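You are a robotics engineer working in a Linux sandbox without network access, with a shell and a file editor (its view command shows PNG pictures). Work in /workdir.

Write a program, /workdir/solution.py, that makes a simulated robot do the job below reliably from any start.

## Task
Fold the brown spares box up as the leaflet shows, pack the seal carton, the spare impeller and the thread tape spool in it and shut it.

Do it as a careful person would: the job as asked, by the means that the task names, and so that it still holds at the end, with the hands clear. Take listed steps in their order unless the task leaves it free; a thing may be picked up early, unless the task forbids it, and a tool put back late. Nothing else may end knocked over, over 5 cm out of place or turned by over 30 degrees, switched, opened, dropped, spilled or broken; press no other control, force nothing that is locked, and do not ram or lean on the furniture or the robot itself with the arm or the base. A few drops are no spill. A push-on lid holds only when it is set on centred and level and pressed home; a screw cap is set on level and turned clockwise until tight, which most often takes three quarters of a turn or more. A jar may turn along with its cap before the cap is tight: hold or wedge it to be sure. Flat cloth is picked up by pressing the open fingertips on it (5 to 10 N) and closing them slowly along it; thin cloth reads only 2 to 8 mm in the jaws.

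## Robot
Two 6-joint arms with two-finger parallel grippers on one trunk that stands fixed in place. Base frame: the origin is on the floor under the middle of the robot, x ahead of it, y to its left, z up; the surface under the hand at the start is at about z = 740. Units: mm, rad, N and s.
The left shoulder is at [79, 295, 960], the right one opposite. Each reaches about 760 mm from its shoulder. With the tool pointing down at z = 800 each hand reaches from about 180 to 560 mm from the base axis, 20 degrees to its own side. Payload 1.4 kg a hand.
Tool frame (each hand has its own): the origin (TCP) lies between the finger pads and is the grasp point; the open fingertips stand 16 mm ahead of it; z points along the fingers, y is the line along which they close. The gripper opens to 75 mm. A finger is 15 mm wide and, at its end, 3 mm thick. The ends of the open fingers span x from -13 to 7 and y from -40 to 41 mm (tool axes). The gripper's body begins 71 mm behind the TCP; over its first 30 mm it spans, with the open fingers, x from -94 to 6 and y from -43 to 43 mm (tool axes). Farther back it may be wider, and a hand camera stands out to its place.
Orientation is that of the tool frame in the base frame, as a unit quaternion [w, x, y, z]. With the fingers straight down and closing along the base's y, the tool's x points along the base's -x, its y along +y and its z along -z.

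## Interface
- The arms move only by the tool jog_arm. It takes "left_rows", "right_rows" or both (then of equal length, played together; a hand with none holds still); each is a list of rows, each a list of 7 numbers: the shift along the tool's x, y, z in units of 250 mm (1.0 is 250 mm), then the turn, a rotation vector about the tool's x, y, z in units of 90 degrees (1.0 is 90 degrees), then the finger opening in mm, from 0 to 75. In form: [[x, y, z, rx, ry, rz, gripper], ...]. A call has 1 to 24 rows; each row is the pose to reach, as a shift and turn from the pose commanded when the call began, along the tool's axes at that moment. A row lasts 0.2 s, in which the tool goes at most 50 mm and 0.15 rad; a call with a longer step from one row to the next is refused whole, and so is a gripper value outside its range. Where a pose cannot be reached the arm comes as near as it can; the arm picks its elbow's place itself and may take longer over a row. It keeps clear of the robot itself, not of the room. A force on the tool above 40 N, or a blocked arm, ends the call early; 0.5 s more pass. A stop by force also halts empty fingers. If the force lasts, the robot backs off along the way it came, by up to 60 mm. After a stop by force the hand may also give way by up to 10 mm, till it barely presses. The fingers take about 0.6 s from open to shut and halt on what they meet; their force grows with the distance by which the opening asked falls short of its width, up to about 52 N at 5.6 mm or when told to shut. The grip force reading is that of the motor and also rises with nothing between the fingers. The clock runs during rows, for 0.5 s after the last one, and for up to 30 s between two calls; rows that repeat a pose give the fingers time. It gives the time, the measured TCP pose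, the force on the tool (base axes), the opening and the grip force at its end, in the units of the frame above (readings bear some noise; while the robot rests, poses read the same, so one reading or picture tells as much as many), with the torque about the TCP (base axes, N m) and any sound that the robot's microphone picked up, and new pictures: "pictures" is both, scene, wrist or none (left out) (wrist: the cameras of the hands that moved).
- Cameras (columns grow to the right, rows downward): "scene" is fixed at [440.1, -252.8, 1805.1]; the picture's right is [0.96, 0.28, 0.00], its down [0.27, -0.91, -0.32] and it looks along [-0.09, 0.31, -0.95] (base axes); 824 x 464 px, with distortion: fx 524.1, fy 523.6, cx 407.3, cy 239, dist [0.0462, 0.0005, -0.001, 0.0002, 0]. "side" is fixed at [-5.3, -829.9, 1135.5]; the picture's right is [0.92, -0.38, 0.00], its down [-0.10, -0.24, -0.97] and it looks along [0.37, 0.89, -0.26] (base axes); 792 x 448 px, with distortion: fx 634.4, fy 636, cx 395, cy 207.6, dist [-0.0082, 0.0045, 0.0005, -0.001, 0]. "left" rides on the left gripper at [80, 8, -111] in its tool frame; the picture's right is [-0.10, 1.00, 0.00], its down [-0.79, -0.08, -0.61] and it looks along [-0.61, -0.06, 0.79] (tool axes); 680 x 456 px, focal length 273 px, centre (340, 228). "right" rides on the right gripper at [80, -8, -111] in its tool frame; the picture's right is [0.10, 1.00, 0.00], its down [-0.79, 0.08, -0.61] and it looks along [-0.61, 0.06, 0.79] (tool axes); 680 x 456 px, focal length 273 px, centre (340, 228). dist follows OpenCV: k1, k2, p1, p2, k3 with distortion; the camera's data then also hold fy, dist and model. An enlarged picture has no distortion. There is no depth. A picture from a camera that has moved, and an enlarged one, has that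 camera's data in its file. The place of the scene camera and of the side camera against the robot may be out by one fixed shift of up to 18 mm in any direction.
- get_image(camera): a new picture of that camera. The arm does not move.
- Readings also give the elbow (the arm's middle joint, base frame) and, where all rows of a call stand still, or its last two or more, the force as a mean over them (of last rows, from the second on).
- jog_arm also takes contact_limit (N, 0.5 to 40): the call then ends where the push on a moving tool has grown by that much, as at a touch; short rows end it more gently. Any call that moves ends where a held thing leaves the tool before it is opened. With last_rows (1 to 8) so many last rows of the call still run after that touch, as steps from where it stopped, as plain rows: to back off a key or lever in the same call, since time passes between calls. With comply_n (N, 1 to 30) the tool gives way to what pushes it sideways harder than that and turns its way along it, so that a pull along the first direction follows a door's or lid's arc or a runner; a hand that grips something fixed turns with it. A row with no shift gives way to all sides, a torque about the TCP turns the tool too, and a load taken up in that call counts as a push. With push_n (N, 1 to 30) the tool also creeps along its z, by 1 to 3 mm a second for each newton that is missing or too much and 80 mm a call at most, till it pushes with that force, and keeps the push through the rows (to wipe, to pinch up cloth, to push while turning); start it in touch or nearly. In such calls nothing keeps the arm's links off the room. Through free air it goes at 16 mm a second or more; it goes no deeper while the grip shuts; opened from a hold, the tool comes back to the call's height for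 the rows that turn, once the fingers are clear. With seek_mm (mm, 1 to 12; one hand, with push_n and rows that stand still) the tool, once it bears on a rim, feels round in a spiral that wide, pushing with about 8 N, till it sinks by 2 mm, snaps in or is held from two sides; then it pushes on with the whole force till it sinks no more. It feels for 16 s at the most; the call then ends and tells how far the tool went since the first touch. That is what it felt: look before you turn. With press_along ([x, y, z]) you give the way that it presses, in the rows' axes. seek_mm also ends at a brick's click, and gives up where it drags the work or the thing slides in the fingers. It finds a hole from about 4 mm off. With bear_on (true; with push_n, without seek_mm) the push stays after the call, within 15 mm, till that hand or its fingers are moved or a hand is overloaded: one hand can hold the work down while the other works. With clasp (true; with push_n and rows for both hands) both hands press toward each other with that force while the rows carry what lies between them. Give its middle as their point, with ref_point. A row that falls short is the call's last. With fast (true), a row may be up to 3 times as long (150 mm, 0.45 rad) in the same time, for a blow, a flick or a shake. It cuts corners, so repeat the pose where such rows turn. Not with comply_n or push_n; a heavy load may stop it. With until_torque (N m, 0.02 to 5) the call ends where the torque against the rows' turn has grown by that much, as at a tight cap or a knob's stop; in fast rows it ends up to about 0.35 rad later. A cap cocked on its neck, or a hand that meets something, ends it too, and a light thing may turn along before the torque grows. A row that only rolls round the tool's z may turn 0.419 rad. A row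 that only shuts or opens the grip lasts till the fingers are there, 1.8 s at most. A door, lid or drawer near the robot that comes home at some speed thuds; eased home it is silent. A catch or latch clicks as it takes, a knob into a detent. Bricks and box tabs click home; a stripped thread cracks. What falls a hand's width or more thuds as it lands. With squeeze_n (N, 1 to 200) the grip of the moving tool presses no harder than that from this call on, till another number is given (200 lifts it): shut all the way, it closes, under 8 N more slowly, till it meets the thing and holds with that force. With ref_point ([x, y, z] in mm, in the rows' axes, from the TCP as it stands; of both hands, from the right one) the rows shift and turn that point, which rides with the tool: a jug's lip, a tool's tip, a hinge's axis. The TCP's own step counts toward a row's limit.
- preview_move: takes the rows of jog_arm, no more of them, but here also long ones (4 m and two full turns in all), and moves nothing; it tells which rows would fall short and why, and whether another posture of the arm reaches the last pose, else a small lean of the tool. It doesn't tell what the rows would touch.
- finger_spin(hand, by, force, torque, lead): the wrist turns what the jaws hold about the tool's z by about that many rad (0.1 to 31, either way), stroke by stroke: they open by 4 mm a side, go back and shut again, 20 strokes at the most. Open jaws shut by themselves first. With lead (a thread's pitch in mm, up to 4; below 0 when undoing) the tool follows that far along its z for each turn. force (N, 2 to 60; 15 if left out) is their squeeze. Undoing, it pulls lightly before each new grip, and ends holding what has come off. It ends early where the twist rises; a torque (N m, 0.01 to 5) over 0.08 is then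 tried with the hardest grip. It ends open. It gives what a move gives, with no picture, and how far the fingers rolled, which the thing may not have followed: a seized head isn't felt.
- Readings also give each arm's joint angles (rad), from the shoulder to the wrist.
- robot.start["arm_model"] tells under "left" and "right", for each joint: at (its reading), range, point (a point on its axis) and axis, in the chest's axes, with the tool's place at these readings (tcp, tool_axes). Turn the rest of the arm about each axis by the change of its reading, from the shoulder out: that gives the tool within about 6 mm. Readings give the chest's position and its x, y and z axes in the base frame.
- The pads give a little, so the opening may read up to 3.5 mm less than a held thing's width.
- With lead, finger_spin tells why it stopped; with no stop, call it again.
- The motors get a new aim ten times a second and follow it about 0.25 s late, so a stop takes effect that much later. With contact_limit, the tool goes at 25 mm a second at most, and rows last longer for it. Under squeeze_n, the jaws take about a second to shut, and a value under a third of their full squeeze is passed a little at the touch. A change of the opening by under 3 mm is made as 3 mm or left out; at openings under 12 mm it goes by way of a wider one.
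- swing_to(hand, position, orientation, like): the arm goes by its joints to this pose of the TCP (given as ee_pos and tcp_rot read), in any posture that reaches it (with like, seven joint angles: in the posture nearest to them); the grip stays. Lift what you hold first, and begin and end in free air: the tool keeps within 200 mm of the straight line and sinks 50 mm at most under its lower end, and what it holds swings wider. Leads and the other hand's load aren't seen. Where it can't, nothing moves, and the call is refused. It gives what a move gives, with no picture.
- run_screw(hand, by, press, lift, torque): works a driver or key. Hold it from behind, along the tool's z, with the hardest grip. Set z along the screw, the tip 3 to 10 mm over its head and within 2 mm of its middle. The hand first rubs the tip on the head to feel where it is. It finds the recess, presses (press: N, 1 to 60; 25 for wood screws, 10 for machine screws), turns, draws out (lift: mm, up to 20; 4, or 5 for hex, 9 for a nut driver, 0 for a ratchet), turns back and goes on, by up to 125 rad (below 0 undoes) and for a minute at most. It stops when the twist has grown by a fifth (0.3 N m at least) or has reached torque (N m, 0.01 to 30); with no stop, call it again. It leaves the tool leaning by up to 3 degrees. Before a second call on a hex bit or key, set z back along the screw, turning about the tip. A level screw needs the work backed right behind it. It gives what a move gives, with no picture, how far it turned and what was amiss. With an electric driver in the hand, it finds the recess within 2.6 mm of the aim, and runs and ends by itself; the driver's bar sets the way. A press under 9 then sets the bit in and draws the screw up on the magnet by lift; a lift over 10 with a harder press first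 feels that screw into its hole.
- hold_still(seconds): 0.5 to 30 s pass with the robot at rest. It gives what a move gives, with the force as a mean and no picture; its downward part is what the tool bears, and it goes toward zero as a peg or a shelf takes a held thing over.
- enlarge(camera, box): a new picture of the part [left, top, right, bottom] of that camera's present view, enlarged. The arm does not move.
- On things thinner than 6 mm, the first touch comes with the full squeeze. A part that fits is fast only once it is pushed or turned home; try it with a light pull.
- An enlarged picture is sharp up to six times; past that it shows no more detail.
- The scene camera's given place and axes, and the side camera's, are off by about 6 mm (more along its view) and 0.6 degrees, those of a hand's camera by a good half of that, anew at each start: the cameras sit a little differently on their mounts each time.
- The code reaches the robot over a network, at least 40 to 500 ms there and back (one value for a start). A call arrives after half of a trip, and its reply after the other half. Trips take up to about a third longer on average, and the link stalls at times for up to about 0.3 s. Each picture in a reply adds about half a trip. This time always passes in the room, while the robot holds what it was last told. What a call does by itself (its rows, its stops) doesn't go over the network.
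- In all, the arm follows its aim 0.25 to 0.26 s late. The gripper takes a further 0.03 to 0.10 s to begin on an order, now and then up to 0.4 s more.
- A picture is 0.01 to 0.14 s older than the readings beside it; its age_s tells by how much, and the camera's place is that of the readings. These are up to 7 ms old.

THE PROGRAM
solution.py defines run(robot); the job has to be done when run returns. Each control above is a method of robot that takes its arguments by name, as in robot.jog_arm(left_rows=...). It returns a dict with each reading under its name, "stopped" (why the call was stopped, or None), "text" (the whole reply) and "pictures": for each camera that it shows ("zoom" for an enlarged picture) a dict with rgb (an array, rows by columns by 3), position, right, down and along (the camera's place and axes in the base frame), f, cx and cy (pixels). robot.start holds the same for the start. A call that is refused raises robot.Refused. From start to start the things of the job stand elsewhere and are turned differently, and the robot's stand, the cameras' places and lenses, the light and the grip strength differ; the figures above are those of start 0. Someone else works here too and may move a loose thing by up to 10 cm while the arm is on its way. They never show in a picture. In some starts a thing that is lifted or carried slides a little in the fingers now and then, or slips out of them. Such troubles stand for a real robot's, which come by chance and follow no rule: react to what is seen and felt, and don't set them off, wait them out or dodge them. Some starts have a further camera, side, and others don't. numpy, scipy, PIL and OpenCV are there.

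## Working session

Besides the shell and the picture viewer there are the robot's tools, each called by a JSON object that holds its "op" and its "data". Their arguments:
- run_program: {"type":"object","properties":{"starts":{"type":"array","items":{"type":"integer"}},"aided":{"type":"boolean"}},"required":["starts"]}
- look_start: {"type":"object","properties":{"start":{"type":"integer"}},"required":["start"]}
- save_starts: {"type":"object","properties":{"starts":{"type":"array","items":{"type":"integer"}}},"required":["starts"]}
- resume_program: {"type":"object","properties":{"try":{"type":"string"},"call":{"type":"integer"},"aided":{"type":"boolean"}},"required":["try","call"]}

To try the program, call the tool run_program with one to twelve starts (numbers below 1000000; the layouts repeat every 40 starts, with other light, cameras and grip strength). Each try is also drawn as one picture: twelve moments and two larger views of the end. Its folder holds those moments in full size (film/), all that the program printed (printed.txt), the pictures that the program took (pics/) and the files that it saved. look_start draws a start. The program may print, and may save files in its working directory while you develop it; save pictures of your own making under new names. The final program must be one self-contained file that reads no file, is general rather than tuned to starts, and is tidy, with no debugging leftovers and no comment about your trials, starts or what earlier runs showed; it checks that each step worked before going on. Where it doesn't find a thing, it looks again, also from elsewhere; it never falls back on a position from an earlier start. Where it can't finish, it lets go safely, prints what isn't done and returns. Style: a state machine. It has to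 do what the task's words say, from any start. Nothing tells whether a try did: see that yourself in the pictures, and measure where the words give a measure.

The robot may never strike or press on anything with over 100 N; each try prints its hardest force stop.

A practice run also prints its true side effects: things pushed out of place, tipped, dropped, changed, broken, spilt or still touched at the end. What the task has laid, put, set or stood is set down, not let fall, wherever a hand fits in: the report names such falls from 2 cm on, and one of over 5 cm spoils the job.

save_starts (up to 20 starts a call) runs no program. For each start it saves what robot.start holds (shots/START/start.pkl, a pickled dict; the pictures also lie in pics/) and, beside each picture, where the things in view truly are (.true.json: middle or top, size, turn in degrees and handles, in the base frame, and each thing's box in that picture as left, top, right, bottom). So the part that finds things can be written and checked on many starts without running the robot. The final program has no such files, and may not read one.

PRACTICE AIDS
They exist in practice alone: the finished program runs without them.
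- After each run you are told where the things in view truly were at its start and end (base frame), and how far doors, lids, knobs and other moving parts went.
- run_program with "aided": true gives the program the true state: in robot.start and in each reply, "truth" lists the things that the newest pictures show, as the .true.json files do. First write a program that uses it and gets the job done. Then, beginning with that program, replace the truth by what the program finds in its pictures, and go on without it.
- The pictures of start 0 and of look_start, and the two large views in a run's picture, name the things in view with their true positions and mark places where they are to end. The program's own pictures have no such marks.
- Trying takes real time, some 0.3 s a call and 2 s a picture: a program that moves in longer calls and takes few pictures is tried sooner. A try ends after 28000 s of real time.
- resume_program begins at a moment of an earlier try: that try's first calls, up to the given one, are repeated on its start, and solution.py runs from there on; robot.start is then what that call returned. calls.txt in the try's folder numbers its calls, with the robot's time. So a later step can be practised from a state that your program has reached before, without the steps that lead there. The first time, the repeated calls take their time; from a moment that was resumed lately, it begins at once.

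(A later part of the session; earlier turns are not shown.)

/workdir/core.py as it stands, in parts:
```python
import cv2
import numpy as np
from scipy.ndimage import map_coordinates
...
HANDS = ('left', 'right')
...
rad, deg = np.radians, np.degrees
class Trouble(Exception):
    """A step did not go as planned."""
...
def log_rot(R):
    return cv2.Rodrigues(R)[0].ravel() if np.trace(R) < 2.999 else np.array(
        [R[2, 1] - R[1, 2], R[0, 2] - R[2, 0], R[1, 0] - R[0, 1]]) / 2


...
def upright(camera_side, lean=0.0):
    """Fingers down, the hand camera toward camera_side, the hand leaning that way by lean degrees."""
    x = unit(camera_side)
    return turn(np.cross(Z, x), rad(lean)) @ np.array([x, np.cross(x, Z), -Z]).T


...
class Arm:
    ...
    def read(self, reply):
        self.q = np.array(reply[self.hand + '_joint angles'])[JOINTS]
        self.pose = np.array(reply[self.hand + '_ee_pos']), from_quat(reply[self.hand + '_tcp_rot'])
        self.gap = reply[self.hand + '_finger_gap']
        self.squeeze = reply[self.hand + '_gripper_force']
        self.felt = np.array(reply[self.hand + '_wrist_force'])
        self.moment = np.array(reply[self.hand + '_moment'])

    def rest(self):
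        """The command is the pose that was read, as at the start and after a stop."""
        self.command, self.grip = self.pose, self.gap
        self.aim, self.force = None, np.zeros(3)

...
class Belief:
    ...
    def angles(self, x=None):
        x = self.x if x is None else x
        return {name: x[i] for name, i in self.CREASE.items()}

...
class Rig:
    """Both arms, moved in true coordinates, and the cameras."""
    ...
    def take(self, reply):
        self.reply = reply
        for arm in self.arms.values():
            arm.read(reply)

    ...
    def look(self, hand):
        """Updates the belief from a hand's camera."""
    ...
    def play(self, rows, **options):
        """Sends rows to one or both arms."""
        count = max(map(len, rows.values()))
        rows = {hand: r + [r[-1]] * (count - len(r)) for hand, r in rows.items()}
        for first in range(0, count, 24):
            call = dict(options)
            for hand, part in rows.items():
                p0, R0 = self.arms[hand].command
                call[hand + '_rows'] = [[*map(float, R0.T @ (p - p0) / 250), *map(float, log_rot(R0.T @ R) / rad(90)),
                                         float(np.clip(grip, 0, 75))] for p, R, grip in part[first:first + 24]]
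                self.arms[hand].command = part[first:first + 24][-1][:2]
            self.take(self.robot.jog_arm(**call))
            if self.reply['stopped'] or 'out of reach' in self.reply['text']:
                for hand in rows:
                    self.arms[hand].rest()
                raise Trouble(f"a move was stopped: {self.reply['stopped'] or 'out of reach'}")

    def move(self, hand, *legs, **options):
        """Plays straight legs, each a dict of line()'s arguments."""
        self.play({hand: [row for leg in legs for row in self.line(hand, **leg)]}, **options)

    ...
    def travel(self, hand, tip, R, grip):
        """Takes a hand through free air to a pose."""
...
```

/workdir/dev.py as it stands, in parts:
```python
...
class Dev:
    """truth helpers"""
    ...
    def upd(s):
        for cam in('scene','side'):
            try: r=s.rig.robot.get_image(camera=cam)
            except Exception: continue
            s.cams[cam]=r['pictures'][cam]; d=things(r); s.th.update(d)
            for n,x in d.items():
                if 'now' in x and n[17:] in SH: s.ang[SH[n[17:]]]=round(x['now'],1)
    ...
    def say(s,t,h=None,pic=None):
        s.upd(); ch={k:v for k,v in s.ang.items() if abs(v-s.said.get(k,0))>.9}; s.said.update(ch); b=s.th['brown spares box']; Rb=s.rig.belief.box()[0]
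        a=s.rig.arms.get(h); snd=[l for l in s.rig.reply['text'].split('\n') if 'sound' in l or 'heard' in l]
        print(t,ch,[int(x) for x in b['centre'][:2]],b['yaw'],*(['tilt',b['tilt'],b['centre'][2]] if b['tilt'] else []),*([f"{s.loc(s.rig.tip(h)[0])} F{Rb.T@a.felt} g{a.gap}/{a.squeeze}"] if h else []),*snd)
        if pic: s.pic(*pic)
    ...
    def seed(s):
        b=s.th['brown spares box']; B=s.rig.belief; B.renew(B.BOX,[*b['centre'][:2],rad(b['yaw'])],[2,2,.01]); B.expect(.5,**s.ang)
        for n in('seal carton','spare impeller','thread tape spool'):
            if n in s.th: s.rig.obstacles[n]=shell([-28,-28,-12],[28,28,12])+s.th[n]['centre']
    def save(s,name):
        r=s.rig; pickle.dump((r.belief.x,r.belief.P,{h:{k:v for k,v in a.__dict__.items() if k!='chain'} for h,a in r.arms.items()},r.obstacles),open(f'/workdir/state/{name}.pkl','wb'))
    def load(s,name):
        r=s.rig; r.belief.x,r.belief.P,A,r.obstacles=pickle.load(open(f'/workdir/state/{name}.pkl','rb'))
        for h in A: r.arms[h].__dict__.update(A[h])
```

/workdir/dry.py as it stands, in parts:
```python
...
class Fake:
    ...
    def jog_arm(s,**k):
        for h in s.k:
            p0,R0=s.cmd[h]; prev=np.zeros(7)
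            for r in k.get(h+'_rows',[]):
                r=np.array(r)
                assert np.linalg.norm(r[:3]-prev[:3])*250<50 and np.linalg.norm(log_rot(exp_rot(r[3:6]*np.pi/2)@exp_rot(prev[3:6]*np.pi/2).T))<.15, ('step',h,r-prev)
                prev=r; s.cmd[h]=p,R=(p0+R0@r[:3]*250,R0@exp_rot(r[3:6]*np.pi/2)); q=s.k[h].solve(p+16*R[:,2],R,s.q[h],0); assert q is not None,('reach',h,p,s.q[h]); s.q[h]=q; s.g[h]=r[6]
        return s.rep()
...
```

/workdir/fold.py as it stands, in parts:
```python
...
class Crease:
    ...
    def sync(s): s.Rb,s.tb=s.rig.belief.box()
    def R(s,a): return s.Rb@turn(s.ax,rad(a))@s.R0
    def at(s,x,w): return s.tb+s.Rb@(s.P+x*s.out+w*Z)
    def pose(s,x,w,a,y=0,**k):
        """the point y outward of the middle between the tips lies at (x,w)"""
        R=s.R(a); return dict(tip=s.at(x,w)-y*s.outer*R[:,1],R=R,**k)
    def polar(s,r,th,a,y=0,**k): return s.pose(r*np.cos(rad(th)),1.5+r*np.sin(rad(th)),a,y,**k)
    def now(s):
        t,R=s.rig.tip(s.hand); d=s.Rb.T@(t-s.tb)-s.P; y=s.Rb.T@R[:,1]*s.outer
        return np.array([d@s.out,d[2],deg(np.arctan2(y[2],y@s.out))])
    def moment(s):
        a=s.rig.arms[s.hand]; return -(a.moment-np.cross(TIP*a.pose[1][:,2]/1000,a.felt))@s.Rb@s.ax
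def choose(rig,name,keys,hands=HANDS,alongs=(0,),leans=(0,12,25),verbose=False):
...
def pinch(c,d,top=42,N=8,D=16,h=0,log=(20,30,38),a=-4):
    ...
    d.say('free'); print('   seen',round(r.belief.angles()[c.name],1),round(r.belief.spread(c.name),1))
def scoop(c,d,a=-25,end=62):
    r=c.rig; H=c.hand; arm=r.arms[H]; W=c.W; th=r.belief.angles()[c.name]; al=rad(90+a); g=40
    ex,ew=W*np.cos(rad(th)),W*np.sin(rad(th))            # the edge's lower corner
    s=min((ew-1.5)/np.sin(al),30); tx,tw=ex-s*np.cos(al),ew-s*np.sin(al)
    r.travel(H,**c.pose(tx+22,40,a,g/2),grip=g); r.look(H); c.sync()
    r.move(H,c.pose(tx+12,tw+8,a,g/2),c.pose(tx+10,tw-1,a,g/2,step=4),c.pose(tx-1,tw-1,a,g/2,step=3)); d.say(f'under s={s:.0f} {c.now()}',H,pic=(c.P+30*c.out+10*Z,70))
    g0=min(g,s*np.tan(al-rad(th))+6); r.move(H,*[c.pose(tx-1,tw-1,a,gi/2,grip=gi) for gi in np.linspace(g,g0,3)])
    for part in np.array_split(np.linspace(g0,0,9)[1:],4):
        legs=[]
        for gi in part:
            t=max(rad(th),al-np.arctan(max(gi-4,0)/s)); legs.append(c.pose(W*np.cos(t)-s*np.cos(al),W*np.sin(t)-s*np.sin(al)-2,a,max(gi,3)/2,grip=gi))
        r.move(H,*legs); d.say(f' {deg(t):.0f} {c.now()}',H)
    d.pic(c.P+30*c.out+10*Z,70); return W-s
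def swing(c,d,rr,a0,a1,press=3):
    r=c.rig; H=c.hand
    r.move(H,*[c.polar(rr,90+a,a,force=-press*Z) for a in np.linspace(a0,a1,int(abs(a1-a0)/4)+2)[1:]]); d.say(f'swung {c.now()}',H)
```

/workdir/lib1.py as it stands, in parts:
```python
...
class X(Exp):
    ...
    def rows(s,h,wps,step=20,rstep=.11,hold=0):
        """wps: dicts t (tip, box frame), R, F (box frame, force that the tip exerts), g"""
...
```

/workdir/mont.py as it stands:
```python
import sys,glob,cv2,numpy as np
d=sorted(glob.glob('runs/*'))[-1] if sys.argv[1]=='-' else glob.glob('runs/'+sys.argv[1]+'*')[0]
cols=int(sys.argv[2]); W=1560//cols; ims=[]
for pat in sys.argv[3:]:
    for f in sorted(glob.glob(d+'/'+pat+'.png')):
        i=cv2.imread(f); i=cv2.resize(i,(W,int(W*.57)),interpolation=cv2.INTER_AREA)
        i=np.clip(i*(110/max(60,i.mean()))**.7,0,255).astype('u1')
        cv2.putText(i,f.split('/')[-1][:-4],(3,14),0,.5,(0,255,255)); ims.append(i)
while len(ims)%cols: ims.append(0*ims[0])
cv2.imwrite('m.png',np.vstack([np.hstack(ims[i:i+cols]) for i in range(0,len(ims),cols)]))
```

{"op": "run_program", "data": {"starts": [13], "aided": true}}

```text
start 13: the program ran to its end; ended at 209 s after 159 calls; force stops 0; side effects: none; picture: runs/028_start13/film.png
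truly, at the start (base frame, mm): brown spares box middle [406.0, 45.0, 741.0], turned 13.0 degrees; seal carton middle [405.0, -351.0, 752.0], turned 149.0 degrees; brown spares box inside top [406.0, 47.0, 743.0], turned 13.0 degrees; spare impeller middle [544.0, -158.0, 751.0], turned 3.0 degrees; thread tape spool middle [392.0, -239.0, 749.0], turned 73.0 degrees; brown spares box left side middle [295.0, 19.0, 741.0], turned to -0.0 degrees (shut 90.0, open 0.0); brown spares box left back ear middle [274.0, 109.0, 741.0], turned to 0.0 degrees (shut 90.0, open 0.0); brown spares box left front ear middle [317.0, -71.0, 741.0], turned to -0.0 degrees (shut 90.0, open 0.0); brown spares box back wall middle [385.0, 137.0, 741.0], turned to -0.0 degrees (shut 90.0, open 0.0); brown spares box left lid wing middle [264.0, 203.0, 741.0], turned to 0.0 degrees (shut 90.0, open 0.0); brown spares box front wall middle [428.0, -47.0, 741.0], turned to -0.0 degrees (shut 90.0, open 0.0); brown spares box wall top middle [435.0, -77.0, 741.0], turned to -0.0 degrees (shut 90.0, open 0.0); brown spares box lid middle [364.0, 224.0, 741.0], turned to -0.0 degrees (shut 90.0, open 0.0); brown spares box inner wall middle [442.0, -106.0, 741.0], turned to -0.0 degrees (shut 90.0, open 0.0); brown spares box right side middle [517.0, 71.0, 741.0], turned to -0.0 degrees (shut 90.0, open 0.0); brown spares box right back ear middle [496.0, 161.0, 741.0], turned to 0.0 degrees (shut 90.0, open 0.0)
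truly, at the end (base frame, mm): brown spares box middle [446.0, 49.0, 742.0], turned 14.0 degrees; seal carton middle [405.0, -351.0, 752.0], turned 149.0 degrees; brown spares box inside top [445.0, 50.0, 743.0], turned 14.0 degrees; spare impeller middle [544.0, -158.0, 751.0], turned 3.0 degrees; thread tape spool middle [392.0, -239.0, 749.0], turned 73.0 degrees; brown spares box left lid wing middle [301.0, 204.0, 749.0], turned to 22.2 degrees (shut 90.0, open 0.0); brown spares box left back ear middle [324.0, 113.0, 764.0], turned to 0.1 degrees (shut 90.0, open 0.0); brown spares box lid middle [400.0, 226.0, 742.0], turned to 0.0 degrees (shut 90.0, open 0.0); brown spares box lid flap middle [379.0, 306.0, 750.0], turned to 22.3 degrees (shut 90.0, open 0.0); brown spares box back wall middle [422.0, 140.0, 742.0], turned to -0.1 degrees (shut 90.0, open 0.0); brown spares box left side middle [347.0, 23.0, 765.0], turned to 56.3 degrees (shut 90.0, open 0.0); brown spares box right lid wing middle [498.0, 254.0, 742.0], turned to 0.5 degrees (shut 90.0, open 0.0); brown spares box right back ear middle [533.0, 167.0, 742.0], turned to 0.1 degrees (shut 90.0, open 0.0); brown spares box left front ear middle [370.0, -67.0, 764.0], turned to -0.0 degrees (shut 90.0, open 0.0); brown spares box right side middle [556.0, 77.0, 742.0], turned to 0.5 degrees (shut 90.0, open 0.0); brown spares box front wall middle [469.0, -43.0, 742.0], turned to 0.1 degrees (shut 90.0, open 0.0)
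truly, parts that move: brown spares box left side turns from 90 (shut) to 0 (open) degrees: -0 at the start, -0 to 114.5 on the way, 56.3 at the end; brown spares box left back ear turns from 90 (shut) to 0 (open) degrees: 0 at the start, 0 to 0.1 on the way, 0.1 at the end; brown spares box left front ear turns from 90 (shut) to 0 (open) degrees: -0 at the start, -0 to -0 on the way, -0 at the end; brown spares box back wall turns from 90 (shut) to 0 (open) degrees: -0 at the start, -0.2 to 0.4 on the way, -0.1 at the end; brown spares box left lid wing turns from 90 (shut) to 0 (open) degrees: 0 at the start, 0 to 41.8 on the way, 22.2 at the end; brown spares box front wall turns from 90 (shut) to 0 (open) degrees: -0 at the start, -0 to 0.2 on the way, 0.1 at the end; brown spares box wall top turns from 90 (shut) to 0 (open) degrees: -0 at the start, -0 to -0 on the way, -0 at the end; brown spares box lid turns from 90 (shut) to 0 (open) degrees: -0 at the start, -0.1 to 0.2 on the way, 0 at the end
5] {'L': 28.7} [411, 49] 15.0 [-118.9   -1.9   21.8] F[-1.5 -0.9 -0.6] g11.0/8.0
 59 [ 19.9  36.5 -25.7] {'L': 39.3, 'R': 2.2} [419, 51] 15.0 tilt 2 745.0 [-106.4   -2.4   36.5] F[-1.1  0.1 -1.7] g7.2/13.3
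 65 [ 13.1  40.9 -26. ] {'L': 60.4, 'R': 1.1} [414, 48] 15.0 [-99.6  -2.7  40.9] F[ 0.3  0.5 -0.3] g2.5/22.2
swung [-25.6  41.7  26.8] {'L': 114.5} [413, 48] 15.0 [-60.9  -2.4  41.7] F[-1.   0.7  3.8] g2.4/21.8
free {'L': 57.5} [443, 61] 16.0
== RW 25
touch [15.1  5.1 -3.6] level -1.0 [17.1  6.2 -0.3] -0.69 -0.76 -0.84 -0.73 -0.77 -0.74 -0.16 -0.16
closed {} [443, 61] 16.0 [ 96.9 200.1   5.5] F[-1.   0.1 16.3] g38.1/4.0
 20 [11.5 11.8 19.8] {} [443, 61] 16.0 [ 93.5 200.1  11.8] F[-0.4  0.9 17.9] g36.7/0.0
free {} [443, 60] 17.0
   seen 8.0 8.0
TROUBLE the left hand cannot reach [489. 267. 788.]
== flap 0
touch [14.5  2.3 -3.8] level -2.0 [14.9  2.3 -1. ] -0.56 -0.56 -0.58 -0.39 -0.24 -0.24
closed {'flap': 2.3} [442, 57] 16.0 [  2.5 262.3   2.4] F[ 0.8  2.9 16.9] g56.6/9.1
 20 [14.8 14.5 20.3] {'flap': 28.8} [442, 57] 16.0 [  3.2 259.3  14.5] F[-1.1  2.6 17.6] g55.0/8.3
 30 [16.1 18.1 31.5] {'flap': 34.7} [443, 54] 16.0 [  3.1 260.6  18.1] F[-0.4  4.2 14. ] g43.5/5.3
 38 [13.4 20.2 39.3] {'flap': 42.6} [443, 54] 16.0 [  3.6 257.9  20.2] F[ 0.6  3.3 13. ] g43.2/14.3
 46 [10.8 22.9 47.2] {'flap': 50.7} [443, 54] 16.0 [  4.3 255.3  22.9] F[ 0.3  4.8 11. ] g42.7/11.5
free {'flap': 21.8} [443, 51] 17.0
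   seen 14.4 3.8
under s=11 [ 20.9   8.3 -25. ] {} [443, 51] 17.0 [ -0.9 265.4   8.3] F[0.3 1.4 0.1] g40.0/0.1
TROUBLE a move was stopped: stopped in row 2 (left hand): the held thing left the tool; the commanded pose is now the measured one
== LW 0
touch [14.   2.2 -3.8] level -2.0 [13.6  2.1 -1.5] -0.6 -0.67 -0.76 -0.64 -0.22 -0.22
closed {'L': 56.5, 'LW': 2.3} [441, 48] 16.0 [-98.4 197.1   2.3] F[-3.7 -1.5 19.9] g58.1/9.9
 20 [14.  14.5 20.6] {'LW': 29.6} [441, 48] 16.0 [-96.  196.2  14.5] F[-1.5 -0.1 18.4] g56.3/7.4
 30 [10.9 19.5 30.3] {'LW': 41.8} [441, 48] 16.0 [-92.9 196.6  19.5] F[-2.3  0.8 18.6] g54.7/5.8
 38 [10.1 20.2 39.1] {'LW': 21.4} [444, 47] 15.0 [-92.1 196.2  20.2] F[-1.8 -0.5 14.4] g44.2/2.5
 46 [ 6.2 20.7 46. ] {} [444, 47] 15.0 [-88.2 196.   20.7] F[-2.4  1.   9.3] g39.3/0.1
free {} [445, 47] 15.0
   seen 21.3 2.1
under s=17 [ 27.    8.3 -22.7] {} [445, 47] 15.0 [-109.   199.5    8.3] F[-7.9 -0.6 12.9] g40.1/0.5
TROUBLE a move was stopped: stopped in row 2 (left hand): the held thing left the tool; the commanded pose is now the measured one
```

```bash
cd /workdir && head -24 runs/028*/printed.txt; python3 mont.py - 3 'e0[2-9]*'
```

```text
== L 25
touch [23.4  5.  -3.7] level -3.0 [23.3  6.1 -2.1] -0.61 -0.44 -0.29 -0.29
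closed {} [404, 44] 13.0 [-109.7   -0.7    6.2] F[-1.6  0.8 21.1] g65.3/8.5
 20 [20.5 18.1 20.4] {'L': 27.1} [404, 44] 13.0 [-107.    -0.3   18.1] F[-1.7  0.8 19.9] g62.0/7.8
 30 [16.1 19.9 30.1] {'L': 13.0} [405, 45] 13.0 [-102.6   -0.4   19.9] F[-0.   0.4 17.4] g48.5/0.0
 38 [13.2 21.2 37.7] {} [405, 45] 13.0 [-99.7   0.2  21.2] F[-1.6  1.1 12. ] g47.1/0.1
free {} [405, 45] 13.0
   seen 13.2 1.7
under s=12 [ 39.9  11.2 -23.8] {} [405, 45] 13.0 [-126.4   -0.2   11.2] F[-7.5  6.7 15.9] g39.6/0.4
 20 [ 36.   12.  -25.9] {'L': 17.7} [409, 47] 15.0 [-122.5   -2.7   12. ] F[-0.1 -1.4 -0.7] g16.1/3.2
 36 [ 32.4  21.8 -25.5] {'L': 28.7} [411, 49] 15.0 [-118.9   -1.9   21.8] F[-1.5 -0.9 -0.6] g11.0/8.0
 59 [ 19.9  36.5 -25.7] {'L': 39.3, 'R': 2.2} [419, 51] 15.0 tilt 2 745.0 [-106.4   -2.4   36.5] F[-1.1  0.1 -1.7] g7.2/13.3
 65 [ 13.1  40.9 -26. ] {'L': 60.4, 'R': 1.1} [414, 48] 15.0 [-99.6  -2.7  40.9] F[ 0.3  0.5 -0.3] g2.5/22.2
swung [-25.6  41.7  26.8] {'L': 114.5} [413, 48] 15.0 [-60.9  -2.4  41.7] F[-1.   0.7  3.8] g2.4/21.8
free {'L': 57.5} [443, 61] 16.0
== RW 25
touch [15.1  5.1 -3.6] level -1.0 [17.1  6.2 -0.3] -0.69 -0.76 -0.84 -0.73 -0.77 -0.74 -0.16 -0.16
closed {} [443, 61] 16.0 [ 96.9 200.1   5.5] F[-1.   0.1 16.3] g38.1/4.0
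 20 [11.5 11.8 19.8] {} [443, 61] 16.0 [ 93.5 200.1  11.8] F[-0.4  0.9 17.9] g36.7/0.0
free {} [443, 60] 17.0
   seen 8.0 8.0
TROUBLE the left hand cannot reach [489. 267. 788.]
== flap 0
touch [14.5  2.3 -3.8] level -2.0 [14.9  2.3 -1. ] -0.56 -0.56 -0.58 -0.39 -0.24 -0.24
```

View /workdir/m.png

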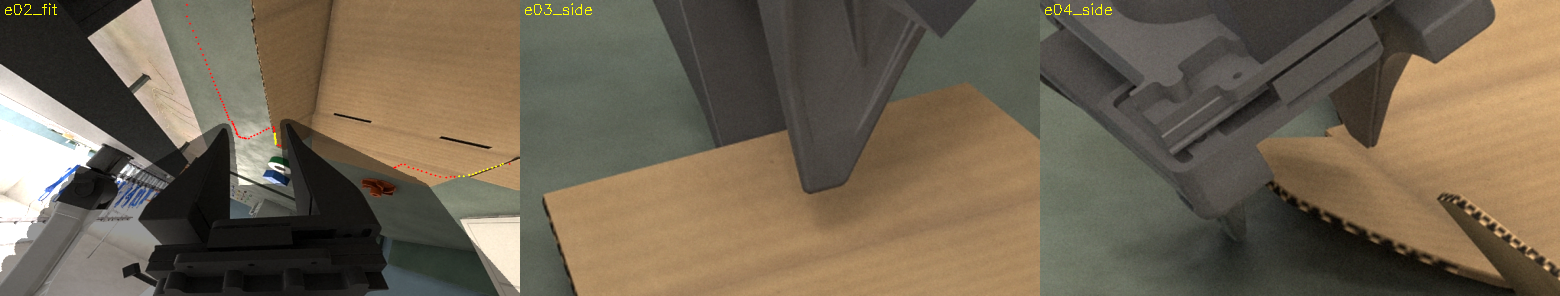

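```bash
cd /workdir
python3 - <<'EOF'
s=open('core.py').read()
a=s.index("        for first in range(0, count, 24):"); b=s.index("    def move(self")
s=s[:a]+'''        first = 0
        while first < count:
            call, last = dict(options), min(first + 24, count)
            for hand, part in rows.items():
                p0, R0 = self.arms[hand].command
                call[hand + '_rows'] = [[*map(float, R0.T @ (p - p0) / 250), *map(float, log_rot(R0.T @ R) / rad(90)),
                                         float(np.clip(grip, 0, 75))] for p, R, grip in part[first:last]]
                self.arms[hand].command = part[last - 1][:2]
            self.take(self.robot.jog_arm(**call))
            stop = self.reply['stopped'] or ('out of reach' if 'out of reach' in self.reply['text'] else '')
            if 'left the tool' in stop:     # card that shifts between the fingers ends a call, too
                row = re.search(r'row (\\d+)', stop)
                last = min(first + (int(row.group(1)) if row else last - first), count - 1)
                for hand in rows:
                    self.arms[hand].command = self.arms[hand].pose
            elif stop:
                for hand in rows:
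                    self.arms[hand].rest()
                raise Trouble(f'a move was stopped: {stop}')
            first = last

'''+s[b:]
s=s.replace("import cv2\n","import re\n\nimport cv2\n",1)
open('core.py','w').write(s)
s=open('dev.py').read()
a=s.index("    def save(s,name)")
s=s[:a]+'''    def save(s,name):
        r=s.rig; print('SAVE',name,'call',r.robot.n); rob=r.robot; r.robot=None; lv=r.__dict__.pop('last_view',None); rp=r.reply; r.reply={k:v for k,v in rp.items() if k!='pictures'}
        pickle.dump((r,rob.n,s.ang,s.th,s.said),open(f'/workdir/state/{name}.pkl','wb')); r.robot=rob; r.last_view=lv
class Count:
    def __init__(s,robot,n=0): s.robot=robot; s.n=n; s.start=robot.start; s.Refused=robot.Refused
    def __getattr__(s,k):
        f=getattr(s.robot,k)
        def g(**kw): s.n+=1; return f(**kw)
        return g
def begin(robot,name=None):
    if name is None:
        r=Rig(Count(robot)); d=Dev(r); d.seed(); return r,d
    r,n,ang,th,said=pickle.load(open(f'/workdir/state/{name}.pkl','rb')); r.robot=Count(robot,n); d=Dev(r); d.ang={**ang,**d.ang}; d.th={**th,**d.th}; d.said=said; return r,d
'''
open('dev.py','w').write(s)
s=open('fold.py').read()
s=s.replace("return s.tb+s.Rb@(s.P+x*s.out+w*Z)","return s.tb+s.Rb@(s.P+x*s.out+(w+6*np.sin(rad(s.lean)))*Z)").replace("return np.array([d@s.out,d[2],","return np.array([d@s.out,d[2]-6*np.sin(rad(s.lean)),")
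open('fold.py','w').write(s)
EOF
cat > solution.py <<'EOF'
import sys; sys.path.insert(0,'/workdir')
from fold import *
def run(robot):
    r,d=begin(robot); H='left'
    for h in HANDS: r.look(h)
    r.travel('right',np.array([330,-330,950.]),upright(-X),75); r.look('right')
    c=choose(r,'L',keys,('left',)); pinch(c,d,46,14); d.save('a'); rr=scoop(c,d); a=-25; d.save('b')
    def relax(a):
        # open slowly while moving out, so that the blank stays
        r.move(H,*[c.polar(rr,90+a,a,-g/2+1.5,grip=g,force=0*Z) for g in np.linspace(3,50,8)]); d.say('   open',H)
        r.move(H,*[c.polar(rr,90+a,a,-g/2+1.5,grip=g) for g in np.linspace(50,0,8)]); d.say('   shut',H)
    rr-=3
    for top,wait in((-20,0),(0,0),(0,20),(28,0),(28,5),(28,30),(45,0),(45,20)):
        swing(c,d,rr,a-1,top); a=top
        if wait: r.robot.hold_still(seconds=wait)
        print('top',top,'wait',wait,'M',round(c.moment(),2)); relax(a)
EOF
python3 dry.py 13
```

```text
calls 49 []
```

{"op": "run_program", "data": {"starts": [13], "aided": true}}

```text
start 13: the program crashed; ended at 54 s after 41 calls; force stops 1, the hardest at 40 N; side effects: none; picture: runs/029_start13/film.png
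truly, at the start (base frame, mm): brown spares box middle [406.0, 45.0, 741.0], turned 13.0 degrees; seal carton middle [405.0, -351.0, 752.0], turned 149.0 degrees; brown spares box inside top [406.0, 47.0, 743.0], turned 13.0 degrees; spare impeller middle [544.0, -158.0, 751.0], turned 3.0 degrees; thread tape spool middle [392.0, -239.0, 749.0], turned 73.0 degrees; brown spares box left side middle [295.0, 19.0, 741.0], turned to -0.0 degrees (shut 90.0, open 0.0); brown spares box left back ear middle [274.0, 109.0, 741.0], turned to 0.0 degrees (shut 90.0, open 0.0); brown spares box left front ear middle [317.0, -71.0, 741.0], turned to -0.0 degrees (shut 90.0, open 0.0); brown spares box back wall middle [385.0, 137.0, 741.0], turned to -0.0 degrees (shut 90.0, open 0.0); brown spares box left lid wing middle [264.0, 203.0, 741.0], turned to 0.0 degrees (shut 90.0, open 0.0); brown spares box front wall middle [428.0, -47.0, 741.0], turned to -0.0 degrees (shut 90.0, open 0.0); brown spares box wall top middle [435.0, -77.0, 741.0], turned to -0.0 degrees (shut 90.0, open 0.0); brown spares box lid middle [364.0, 224.0, 741.0], turned to -0.0 degrees (shut 90.0, open 0.0); brown spares box inner wall middle [442.0, -106.0, 741.0], turned to -0.0 degrees (shut 90.0, open 0.0); brown spares box right side middle [517.0, 71.0, 741.0], turned to -0.0 degrees (shut 90.0, open 0.0); brown spares box right back ear middle [496.0, 161.0, 741.0], turned to 0.0 degrees (shut 90.0, open 0.0)
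truly, at the end (base frame, mm): brown spares box middle [408.0, 46.0, 742.0], turned 14.0 degrees; seal carton middle [405.0, -351.0, 752.0], turned 149.0 degrees; brown spares box inside top [408.0, 48.0, 743.0], turned 14.0 degrees; spare impeller middle [544.0, -158.0, 751.0], turned 3.0 degrees; thread tape spool middle [392.0, -239.0, 749.0], turned 73.0 degrees; brown spares box left side middle [299.0, 19.0, 751.0], turned to 20.8 degrees (shut 90.0, open 0.0); brown spares box left back ear middle [277.0, 109.0, 751.0], turned to 0.1 degrees (shut 90.0, open 0.0); brown spares box left front ear middle [321.0, -71.0, 751.0], turned to 0.0 degrees (shut 90.0, open 0.0); brown spares box back wall middle [386.0, 138.0, 742.0], turned to -0.0 degrees (shut 90.0, open 0.0); brown spares box front wall middle [431.0, -46.0, 742.0], turned to 0.1 degrees (shut 90.0, open 0.0); brown spares box left lid wing middle [265.0, 203.0, 742.0], turned to 0.0 degrees (shut 90.0, open 0.0); brown spares box wall top middle [438.0, -76.0, 742.0], turned to -0.0 degrees (shut 90.0, open 0.0); brown spares box inner wall middle [445.0, -105.0, 742.0], turned to -0.0 degrees (shut 90.0, open 0.0); brown spares box lid middle [365.0, 224.0, 742.0], turned to 0.0 degrees (shut 90.0, open 0.0); brown spares box right side middle [519.0, 73.0, 742.0], turned to 0.0 degrees (shut 90.0, open 0.0); brown spares box right back ear middle [497.0, 163.0, 742.0], turned to 0.0 degrees (shut 90.0, open 0.0)
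truly, parts that move: brown spares box left side turns from 90 (shut) to 0 (open) degrees: -0 at the start, -0 to 49.6 on the way, 20.8 at the end; brown spares box left back ear turns from 90 (shut) to 0 (open) degrees: 0 at the start, 0 to 0.1 on the way, 0.1 at the end; brown spares box left front ear turns from 90 (shut) to 0 (open) degrees: -0 at the start, -0 to -0 on the way, 0 at the end; brown spares box back wall turns from 90 (shut) to 0 (open) degrees: -0 at the start, -0 to 0.1 on the way, -0 at the end; brown spares box left lid wing turns from 90 (shut) to 0 (open) degrees: 0 at the start, 0 to 0 on the way, 0 at the end; brown spares box front wall turns from 90 (shut) to 0 (open) degrees: -0 at the start, -0 to 0.1 on the way, 0.1 at the end; brown spares box wall top turns from 90 (shut) to 0 (open) degrees: -0 at the start, -0 to -0 on the way, -0 at the end; brown spares box lid turns from 90 (shut) to 0 (open) degrees: -0 at the start, -0.1 to -0 on the way, 0 at the end
touch [23.2  3.3 -4. ] level -3.0 [22.7  3.8 -2.1] -0.55 -0.58 -0.27 -0.27
closed {} [403, 44] 13.0 [-110.3    0.3    6.6] F[-0.9  0.2 19.7] g64.1/9.8
 20 [27.2 15.1 22.2] {'L': 24.7} [403, 44] 13.0 [-113.7    0.4   17.6] F[-0.3  0.5 17.7] g50.2/13.8
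 30 [24.9 18.8 31.4] {'L': 33.8} [403, 44] 13.0 [-111.4    0.1   21.3] F[-1.6  0.4 16.3] g50.2/15.1
 38 [21.8 21.7 39.3] {'L': 41.9} [403, 44] 13.0 [-108.3   -0.1   24.3] F[-2.7 -0.5 13.3] g49.9/13.3
 46 [18.7 23.6 47. ] {'L': 49.6} [403, 44] 13.0 [-105.2    0.1   26.2] F[-3.7 -1.  10.1] g49.4/10.5
free {'L': 20.8} [405, 45] 13.0
   seen 20.6 1.7
SAVE a call 34
under s=20 [ 34.3   9.  -23.8] {} [405, 45] 13.0 [-120.8    1.    11.5] F[-6.8  6.1 13.3] g40.0/0.7
Traceback (most recent call last):
  File "solution.py", line 7, in run
    c=choose(r,'L',keys,('left',)); pinch(c,d,46,14); d.save('a'); rr=scoop(c,d); a=-25; d.save('b')
                                                                      ~~~~~^^^^^
  File "/workdir/fold.py", line 62, in scoop
    g0=min(g,s*np.tan(al-rad(th))+6); r.move(H,*[c.pose(tx-1,tw-1,a,gi/2,grip=gi) for gi in np.linspace(g,g0,3)])
                                      ~~~~~~^^^^^^^^^^^^^^^^^^^^^^^^^^^^^^^^^^^^^^^^^^^^^^^^^^^^^^^^^^^^^^^^^^^^^
  File "/workdir/core.py", line 597, in move
    self.play({hand: [row for leg in legs for row in self.line(hand, **leg)]}, **options)
    ~~~~~~~~~^^^^^^^^^^^^^^^^^^^^^^^^^^^^^^^^^^^^^^^^^^^^^^^^^^^^^^^^^^^^^^^^^^^^^^^^^^^^
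  File "/workdir/core.py", line 592, in play
    raise Trouble(f'a move was stopped: {stop}')
core.Trouble: a move was stopped: stopped in row 3 (left hand): the force on the tool passed its limit at 40 N (the readings are from after the stop); the commanded pose is now the measured one
```

```bash
cd /workdir && head -32 $(ls -d runs/* | tail -1)/printed.txt
```

```text
touch [23.2  3.3 -4. ] level -3.0 [22.7  3.8 -2.1] -0.55 -0.58 -0.27 -0.27
closed {} [403, 44] 13.0 [-110.3    0.3    6.6] F[-0.9  0.2 19.7] g64.1/9.8
 20 [27.2 15.1 22.2] {'L': 24.7} [403, 44] 13.0 [-113.7    0.4   17.6] F[-0.3  0.5 17.7] g50.2/13.8
 30 [24.9 18.8 31.4] {'L': 33.8} [403, 44] 13.0 [-111.4    0.1   21.3] F[-1.6  0.4 16.3] g50.2/15.1
 38 [21.8 21.7 39.3] {'L': 41.9} [403, 44] 13.0 [-108.3   -0.1   24.3] F[-2.7 -0.5 13.3] g49.9/13.3
 46 [18.7 23.6 47. ] {'L': 49.6} [403, 44] 13.0 [-105.2    0.1   26.2] F[-3.7 -1.  10.1] g49.4/10.5
free {'L': 20.8} [405, 45] 13.0
   seen 20.6 1.7
SAVE a call 34
under s=20 [ 34.3   9.  -23.8] {} [405, 45] 13.0 [-120.8    1.    11.5] F[-6.8  6.1 13.3] g40.0/0.7
Traceback (most recent call last):
  File "solution.py", line 7, in run
    c=choose(r,'L',keys,('left',)); pinch(c,d,46,14); d.save('a'); rr=scoop(c,d); a=-25; d.save('b')
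                                                                      ~~~~~^^^^^
  File "/workdir/fold.py", line 62, in scoop
    g0=min(g,s*np.tan(al-rad(th))+6); r.move(H,*[c.pose(tx-1,tw-1,a,gi/2,grip=gi) for gi in np.linspace(g,g0,3)])
                                      ~~~~~~^^^^^^^^^^^^^^^^^^^^^^^^^^^^^^^^^^^^^^^^^^^^^^^^^^^^^^^^^^^^^^^^^^^^^
  File "/workdir/core.py", line 597, in move
    self.play({hand: [row for leg in legs for row in self.line(hand, **leg)]}, **options)
    ~~~~~~~~~^^^^^^^^^^^^^^^^^^^^^^^^^^^^^^^^^^^^^^^^^^^^^^^^^^^^^^^^^^^^^^^^^^^^^^^^^^^^
  File "/workdir/core.py", line 592, in play
    raise Trouble(f'a move was stopped: {stop}')
core.Trouble: a move was stopped: stopped in row 3 (left hand): the force on the tool passed its limit at 40 N (the readings are from after the stop); the commanded pose is now the measured one
```

```bash
cd /workdir && python3 - <<'EOF'
s=open('fold.py').read()
a=s.index("def scoop"); b=s.index("def swing")
s=s[:a]+'''def scoop(c,d,a=-25):
    r=c.rig; H=c.hand; arm=r.arms[H]; W=c.W; th=r.belief.angles()[c.name]; al=rad(90+a); g=32
    ex,ew=W*np.cos(rad(th)),W*np.sin(rad(th))            # the edge's lower corner
    s=min((ew-3.5)/np.sin(al),28); tx,tw=ex-s*np.cos(al),ew-s*np.sin(al)
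    r.travel(H,**c.pose(tx+22,ew+20,a,g/2),grip=g); r.look(H); c.sync()
    r.move(H,c.pose(tx+10,tw+3,a,g/2,step=8),c.pose(tx+6,tw,a,g/2,step=4),c.pose(tx-1,tw,a,g/2,step=3)); d.say(f'under s={s:.0f} {c.now()}',H)
    r.move(H,dict(grip=0,rows=5),squeeze_n=10); d.say(f' shut {c.now()}',H)
    r.move(H,c.polar(W-s-1,90+a,a,step=4),dict(rows=2),squeeze_n=200); d.say(f' up {c.now()}',H)
    return W-s
'''+s[b:]
open('fold.py','w').write(s)
s=open('solution.py').read()
a=s.index("    r,d=begin"); b=s.index("rr=scoop")
s=s[:a]+"    r,d=begin(robot,'a'); H='left'; c=Crease(r,'L',H,1,25); "+s[b:]
open('solution.py','w').write(s)
EOF
sed -n 30,38p runs/029*/calls.txt | cut -c1-100
```

```text
30 42.4 s get_image
31 45.5 s jog_arm
32 45.7 s get_image
33 46.0 s get_image
34 46.2 s get_image
35 49.5 s jog_arm
36 49.6 s get_image
37 52.2 s jog_arm
38 52.4 s get_image
```

{"op": "resume_program", "data": {"try": "029_start13", "call": 34, "aided": true}}

```text
start 13: the program ran to its end; ended at 195 s after 89 calls; force stops 0; side effects: none; picture: runs/030_start13/film.png
truly, at the start (base frame, mm): brown spares box middle [406.0, 45.0, 741.0], turned 13.0 degrees; seal carton middle [405.0, -351.0, 752.0], turned 149.0 degrees; brown spares box inside top [406.0, 47.0, 743.0], turned 13.0 degrees; spare impeller middle [544.0, -158.0, 751.0], turned 3.0 degrees; thread tape spool middle [392.0, -239.0, 749.0], turned 73.0 degrees; brown spares box left side middle [295.0, 19.0, 741.0], turned to -0.0 degrees (shut 90.0, open 0.0); brown spares box left back ear middle [274.0, 109.0, 741.0], turned to 0.0 degrees (shut 90.0, open 0.0); brown spares box left front ear middle [317.0, -71.0, 741.0], turned to -0.0 degrees (shut 90.0, open 0.0); brown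 spares box back wall middle [385.0, 137.0, 741.0], turned to -0.0 degrees (shut 90.0, open 0.0); brown spares box left lid wing middle [264.0, 203.0, 741.0], turned to 0.0 degrees (shut 90.0, open 0.0); brown spares box front wall middle [428.0, -47.0, 741.0], turned to -0.0 degrees (shut 90.0, open 0.0); brown spares box wall top middle [435.0, -77.0, 741.0], turned to -0.0 degrees (shut 90.0, open 0.0); brown spares box lid middle [364.0, 224.0, 741.0], turned to -0.0 degrees (shut 90.0, open 0.0); brown spares box inner wall middle [442.0, -106.0, 741.0], turned to -0.0 degrees (shut 90.0, open 0.0); brown spares box right side middle [517.0, 71.0, 741.0], turned to -0.0 degrees (shut 90.0, open 0.0); brown spares box right back ear middle [496.0, 161.0, 741.0], turned to 0.0 degrees (shut 90.0, open 0.0)
truly, at the end (base frame, mm): brown spares box middle [434.0, 58.0, 741.0], turned 16.0 degrees; seal carton middle [405.0, -351.0, 752.0], turned 149.0 degrees; brown spares box inside top [433.0, 59.0, 743.0], turned 16.0 degrees; spare impeller middle [544.0, -158.0, 751.0], turned 3.0 degrees; thread tape spool middle [392.0, -239.0, 749.0], turned 73.0 degrees; brown spares box left side middle [327.0, 26.0, 754.0], turned to 25.9 degrees (shut 90.0, open 0.0); brown spares box left back ear middle [301.0, 115.0, 754.0], turned to 0.1 degrees (shut 90.0, open 0.0); brown spares box left front ear middle [353.0, -62.0, 754.0], turned to -0.0 degrees (shut 90.0, open 0.0); brown spares box back wall middle [407.0, 148.0, 741.0], turned to 0.0 degrees (shut 90.0, open 0.0); brown spares box front wall middle [460.0, -33.0, 742.0], turned to 0.3 degrees (shut 90.0, open 0.0); brown spares box wall top middle [469.0, -62.0, 742.0], turned to 0.2 degrees (shut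 90.0, open 0.0); brown spares box left lid wing middle [283.0, 208.0, 742.0], turned to 0.0 degrees (shut 90.0, open 0.0); brown spares box inner wall middle [477.0, -91.0, 742.0], turned to 0.0 degrees (shut 90.0, open 0.0); brown spares box lid middle [382.0, 234.0, 742.0], turned to 0.0 degrees (shut 90.0, open 0.0); brown spares box right side middle [543.0, 90.0, 742.0], turned to 1.0 degrees (shut 90.0, open 0.0); brown spares box right back ear middle [517.0, 179.0, 742.0], turned to 0.1 degrees (shut 90.0, open 0.0)
truly, parts that move: brown spares box left side turns from 90 (shut) to 0 (open) degrees: -0 at the start, -0 to 67 on the way, 25.9 at the end; brown spares box left back ear turns from 90 (shut) to 0 (open) degrees: 0 at the start, 0 to 0.1 on the way, 0.1 at the end; brown spares box left front ear turns from 90 (shut) to 0 (open) degrees: -0 at the start, -0 to -0 on the way, -0 at the end; brown spares box back wall turns from 90 (shut) to 0 (open) degrees: -0 at the start, -1.1 to 0.1 on the way, 0 at the end; brown spares box left lid wing turns from 90 (shut) to 0 (open) degrees: 0 at the start, 0 to 0.1 on the way, 0 at the end; brown spares box front wall turns from 90 (shut) to 0 (open) degrees: -0 at the start, -0 to 1.4 on the way, 0.3 at the end; brown spares box wall top turns from 90 (shut) to 0 (open) degrees: -0 at the start, -0 to 0.2 on the way, 0.2 at the end; brown spares box lid turns from 90 (shut) to 0 (open) degrees: -0 at the start, -0.1 to 0.1 on the way, 0 at the end
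.2   8.5 -24. ] {} [405, 45] 13.0 [-121.7    1.2   11.1] F[-5.5  4.5  9.1] g31.9/0.3
 shut [ 25.3  12.3 -25.7] {'L': 25.3} [415, 47] 15.0 [-111.8   -5.4   14.9] F[-0.9  0.9  2.6] g17.1/6.6
 up [ 10.2  39.1 -26.1] {'L': 60.3, 'B': -1.1, 'F': 1.4, 'R': 1.0} [413, 47] 16.0 tilt 2 745.0 [-96.7  -6.   41.6] F[ 0.   0.1 -0.8] g2.8/14.9
SAVE b call 47
swung [  9.1  36.1 -20.4] {'L': 67.0} [410, 50] 15.0 [-95.6  -2.5  38.6] F[-1.1  1.3  3. ] g2.9/14.8
top -20 wait 0 M 0.2
   open {'L': 32.7, 'B': -0.2} [428, 56] 16.0 [-120.6    0.9   26.6] F[-0.5  0.7  0.9] g50.2/0.1
   shut {'L': 30.3, 'F': 0.3} [434, 58] 16.0 [-97.7   0.5  35.2] F[ 0.2  0.4 -0.4] g0.0/36.3
swung [ 5.9 27.6  1. ] {'L': 25.9} [434, 58] 16.0 [-92.4   9.8  30.1] F[-1.2  0.9  0.2] g0.0/36.3
top 0 wait 0 M 0.02
   open {} [434, 58] 16.0 [-109.8    0.5   36.4] F[ 0.4 -0.3 -0.7] g50.0/0.0
   shut {} [434, 58] 16.0 [-85.   -0.2  37.8] F[-0.1  1.  -0.3] g0.0/38.7
swung [ 3.1 30.8  0.9] {} [434, 58] 16.0 [-89.6   6.4  33.3] F[ 1.8 -0.3  0.1] g0.0/38.4
top 0 wait 20 M -0.04
   open {} [434, 58] 16.0 [-110.    -0.4   37.2] F[ 1.3 -2.   0.1] g50.0/0.0
   shut {} [434, 58] 16.0 [-85.6   0.7  36.9] F[-1.8  0.9 -0.3] g0.0/37.0
swung [-17.5  23.3  27.3] {} [434, 58] 16.0 [-69.    5.7  25.9] F[-1.7  0.9 -0.1] g0.0/36.7
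top 28 wait 0 M 0.08
   open {} [434, 58] 16.0 [-90.8  -0.4  43.4] F[ 1.7 -0.8 -0.8] g49.6/0.1
   shut {} [434, 58] 16.0 [-70.1   0.2  32.7] F[-2.2  0.1  0.3] g0.0/37.7
swung [-17.6  27.   27.7] {} [434, 58] 16.0 [-68.9   2.6  29.6] F[ 0.8 -0.4 -0.6] g0.0/37.5
top 28 wait 5 M -0.01
   open {} [434, 58] 16.0 [-91.6   0.4  42.3] F[ 2.  -1.1 -0.6] g49.8/0.0
   shut {} [434, 58] 16.0 [-70.5   0.7  33.9] F[-2.6  2.1  0.8] g0.0/34.2
swung [-17.   27.2  27.8] {} [434, 58] 16.0 [-69.5   1.6  29.7] F[ 1.3 -1.2  0. ] g0.0/34.2
top 28 wait 30 M -0.07
   open {} [434, 58] 16.0 [-91.   -0.6  43.6] F[ 1.7  0.3 -1.4] g50.0/0.1
   shut {} [434, 58] 16.0 [-70.3   1.   32.8] F[-1.5  0.8  0.2] g0.0/39.0
swung [-28.9  14.   43. ] {} [434, 58] 16.0 [-57.6   4.8  16.6] F[-3.4  1.1  0.5] g0.0/38.6
top 45 wait 0 M 0.07
   open {} [434, 58] 16.0 [-79.    0.3  42.6] F[ 2.  -0.5  0.2] g50.0/0.0
   shut {} [434, 58] 16.0 [-60.5   0.5  27.1] F[-3.2  0.4  1.2] g0.0/36.6
swung [-28.8  17.   43.3] {} [434, 58] 16.0 [-57.7   2.2  19.5] F[ 1.2  0.1 -0.4] g0.0/36.5
top 45 wait 20 M -0.02
   open {} [434, 58] 16.0 [-78.9   0.3  41.7] F[ 2.9 -1.  -1.2] g50.0/0.0
   shut {} [434, 58] 16.0 [-60.9   0.4  26.7] F[-1.9  1.9  0.9] g0.0/37.4
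```

```bash
cd /workdir && cat > solution.py <<'EOF'
import sys; sys.path.insert(0,'/workdir')
from fold import *
def run(robot):
    r,d=begin(robot,'b'); H='left'; c=Crease(r,'L',H,1,25); rr=38; a=-25
    def sw(a0,a1): r.move(H,*[c.polar(rr,90+a,a,force=-2*Z) for a in np.linspace(a0,a1,int(abs(a1-a0)/4)+2)[1:]]); d.upd(); return d.ang['L']
    for top,wait in((10,0),(10,0),(10,5),(10,30),(10,90),(28,0),(28,30),(45,0),(45,30)):
        m=sw(a,top)
        for i in range(0,wait,30): r.robot.hold_still(seconds=min(wait,30))
        a=max(-28,d.said['L']-90); b=sw(top,a)
        r.move(H,dict(grip=44,force=0*Z,rows=4)); d.upd(); f=d.ang['L']; r.robot.hold_still(seconds=3); d.say(f'max {m} wait {wait} back {b} free {f}',H)
        r.move(H,dict(grip=0,rows=4))
EOF
```

```text
(no output)
```

{"op": "resume_program", "data": {"try": "030_start13", "call": 47, "aided": true}}

```text
start 13: the program ran to its end; ended at 387 s after 126 calls; force stops 0; side effects: sp box left side is still touched; picture: runs/031_start13/film.png
truly, at the start (base frame, mm): brown spares box middle [406.0, 45.0, 741.0], turned 13.0 degrees; seal carton middle [405.0, -351.0, 752.0], turned 149.0 degrees; brown spares box inside top [406.0, 47.0, 743.0], turned 13.0 degrees; spare impeller middle [544.0, -158.0, 751.0], turned 3.0 degrees; thread tape spool middle [392.0, -239.0, 749.0], turned 73.0 degrees; brown spares box left side middle [295.0, 19.0, 741.0], turned to -0.0 degrees (shut 90.0, open 0.0); brown spares box left back ear middle [274.0, 109.0, 741.0], turned to 0.0 degrees (shut 90.0, open 0.0); brown spares box left front ear middle [317.0, -71.0, 741.0], turned to -0.0 degrees (shut 90.0, open 0.0); brown spares box back wall middle [385.0,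 137.0, 741.0], turned to -0.0 degrees (shut 90.0, open 0.0); brown spares box left lid wing middle [264.0, 203.0, 741.0], turned to 0.0 degrees (shut 90.0, open 0.0); brown spares box front wall middle [428.0, -47.0, 741.0], turned to -0.0 degrees (shut 90.0, open 0.0); brown spares box wall top middle [435.0, -77.0, 741.0], turned to -0.0 degrees (shut 90.0, open 0.0); brown spares box lid middle [364.0, 224.0, 741.0], turned to -0.0 degrees (shut 90.0, open 0.0); brown spares box inner wall middle [442.0, -106.0, 741.0], turned to -0.0 degrees (shut 90.0, open 0.0); brown spares box right side middle [517.0, 71.0, 741.0], turned to -0.0 degrees (shut 90.0, open 0.0); brown spares box right back ear middle [496.0, 161.0, 741.0], turned to 0.0 degrees (shut 90.0, open 0.0)
truly, at the end (base frame, mm): brown spares box middle [401.0, 45.0, 742.0], turned 14.0 degrees; seal carton middle [405.0, -351.0, 752.0], turned 149.0 degrees; brown spares box inside top [401.0, 47.0, 743.0], turned 14.0 degrees; spare impeller middle [544.0, -158.0, 751.0], turned 3.0 degrees; thread tape spool middle [392.0, -239.0, 749.0], turned 73.0 degrees; brown spares box left side middle [304.0, 22.0, 766.0], turned to 62.1 degrees (shut 90.0, open 0.0); brown spares box left back ear middle [283.0, 112.0, 766.0], turned to -0.1 degrees (shut 90.0, open 0.0); brown spares box left front ear middle [326.0, -68.0, 766.0], turned to -0.4 degrees (shut 90.0, open 0.0); brown spares box back wall middle [379.0, 137.0, 742.0], turned to -0.0 degrees (shut 90.0, open 0.0); brown spares box front wall middle [423.0, -46.0, 742.0], turned to 0.5 degrees (shut 90.0, open 0.0); brown spares box wall top middle [431.0, -76.0, 742.0], turned to 0.2 degrees (shut 90.0, open 0.0); brown spares box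 left lid wing middle [258.0, 202.0, 742.0], turned to 0.1 degrees (shut 90.0, open 0.0); brown spares box inner wall middle [438.0, -106.0, 742.0], turned to -0.0 degrees (shut 90.0, open 0.0); brown spares box lid middle [358.0, 223.0, 742.0], turned to 0.0 degrees (shut 90.0, open 0.0); brown spares box right side middle [512.0, 72.0, 742.0], turned to 0.6 degrees (shut 90.0, open 0.0); brown spares box right back ear middle [490.0, 162.0, 742.0], turned to 0.2 degrees (shut 90.0, open 0.0)
truly, parts that move: brown spares box left side turns from 90 (shut) to 0 (open) degrees: -0 at the start, -0 to 133.6 on the way, 62.1 at the end; brown spares box left back ear turns from 90 (shut) to 0 (open) degrees: 0 at the start, -0.1 to 0.1 on the way, -0.1 at the end; brown spares box left front ear turns from 90 (shut) to 0 (open) degrees: -0 at the start, -0.4 to -0 on the way, -0.4 at the end; brown spares box back wall turns from 90 (shut) to 0 (open) degrees: -0 at the start, -1.3 to 0.3 on the way, -0 at the end; brown spares box left lid wing turns from 90 (shut) to 0 (open) degrees: 0 at the start, 0 to 0.1 on the way, 0.1 at the end; brown spares box front wall turns from 90 (shut) to 0 (open) degrees: -0 at the start, -0 to 1.4 on the way, 0.5 at the end; brown spares box wall top turns from 90 (shut) to 0 (open) degrees: -0 at the start, -0 to 0.4 on the way, 0.2 at the end; brown spares box lid turns from 90 (shut) to 0 (open) degrees: -0 at the start, -0.2 to 0.1 on the way, 0 at the end
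max 97.5 wait 0 back 61.0 free 49.1 {'L': 49.1, 'B': -0.1} [407, 50] 15.0 [-106.1    1.5   34. ] F[ 0.1 -0.6  1.2] g43.6/0.0
max 98.0 wait 0 back 60.8 free 52.2 {'L': 52.2} [408, 48] 14.0 [-105.4    2.9   34.5] F[-0.5  0.4  1. ] g43.7/0.0
max 98.6 wait 5 back 61.3 free 56.9 {'L': 56.9, 'F': 0.4} [408, 45] 14.0 [-105.4    1.9   33.2] F[ 1.  -0.  -0.1] g43.6/0.1
max 99.4 wait 30 back 62.0 free 58.0 {'L': 58.0} [404, 44] 14.0 [-106.5    4.    32.9] F[-0.6  1.   0.1] g44.5/0.1
max 99.8 wait 90 back 62.1 free 58.2 {} [403, 44] 14.0 [-106.4    5.6   31.1] F[0.2 0.6 0.7] g44.1/0.0
max 116.7 wait 0 back 62.2 free 62.2 {'L': 62.2} [402, 43] 13.0 [-105.6    3.1   32.6] F[ 0.1  0.2 -0.3] g44.2/0.1
max 116.5 wait 30 back 62.5 free 62.5 {} [402, 44] 14.0 [-106.6    4.5   31.2] F[-0.2  1.9  0.3] g44.4/0.1
max 133.1 wait 0 back 62.6 free 62.6 {} [400, 44] 14.0 [-107.2    4.5   31.3] F[-0.5  1.   1.1] g44.0/0.0
max 133.5 wait 30 back 62.6 free 63.6 {'L': 63.6} [401, 45] 14.0 [-106.3    4.9   31.2] F[-0.6  0.2  0.4] g44.0/0.1
```

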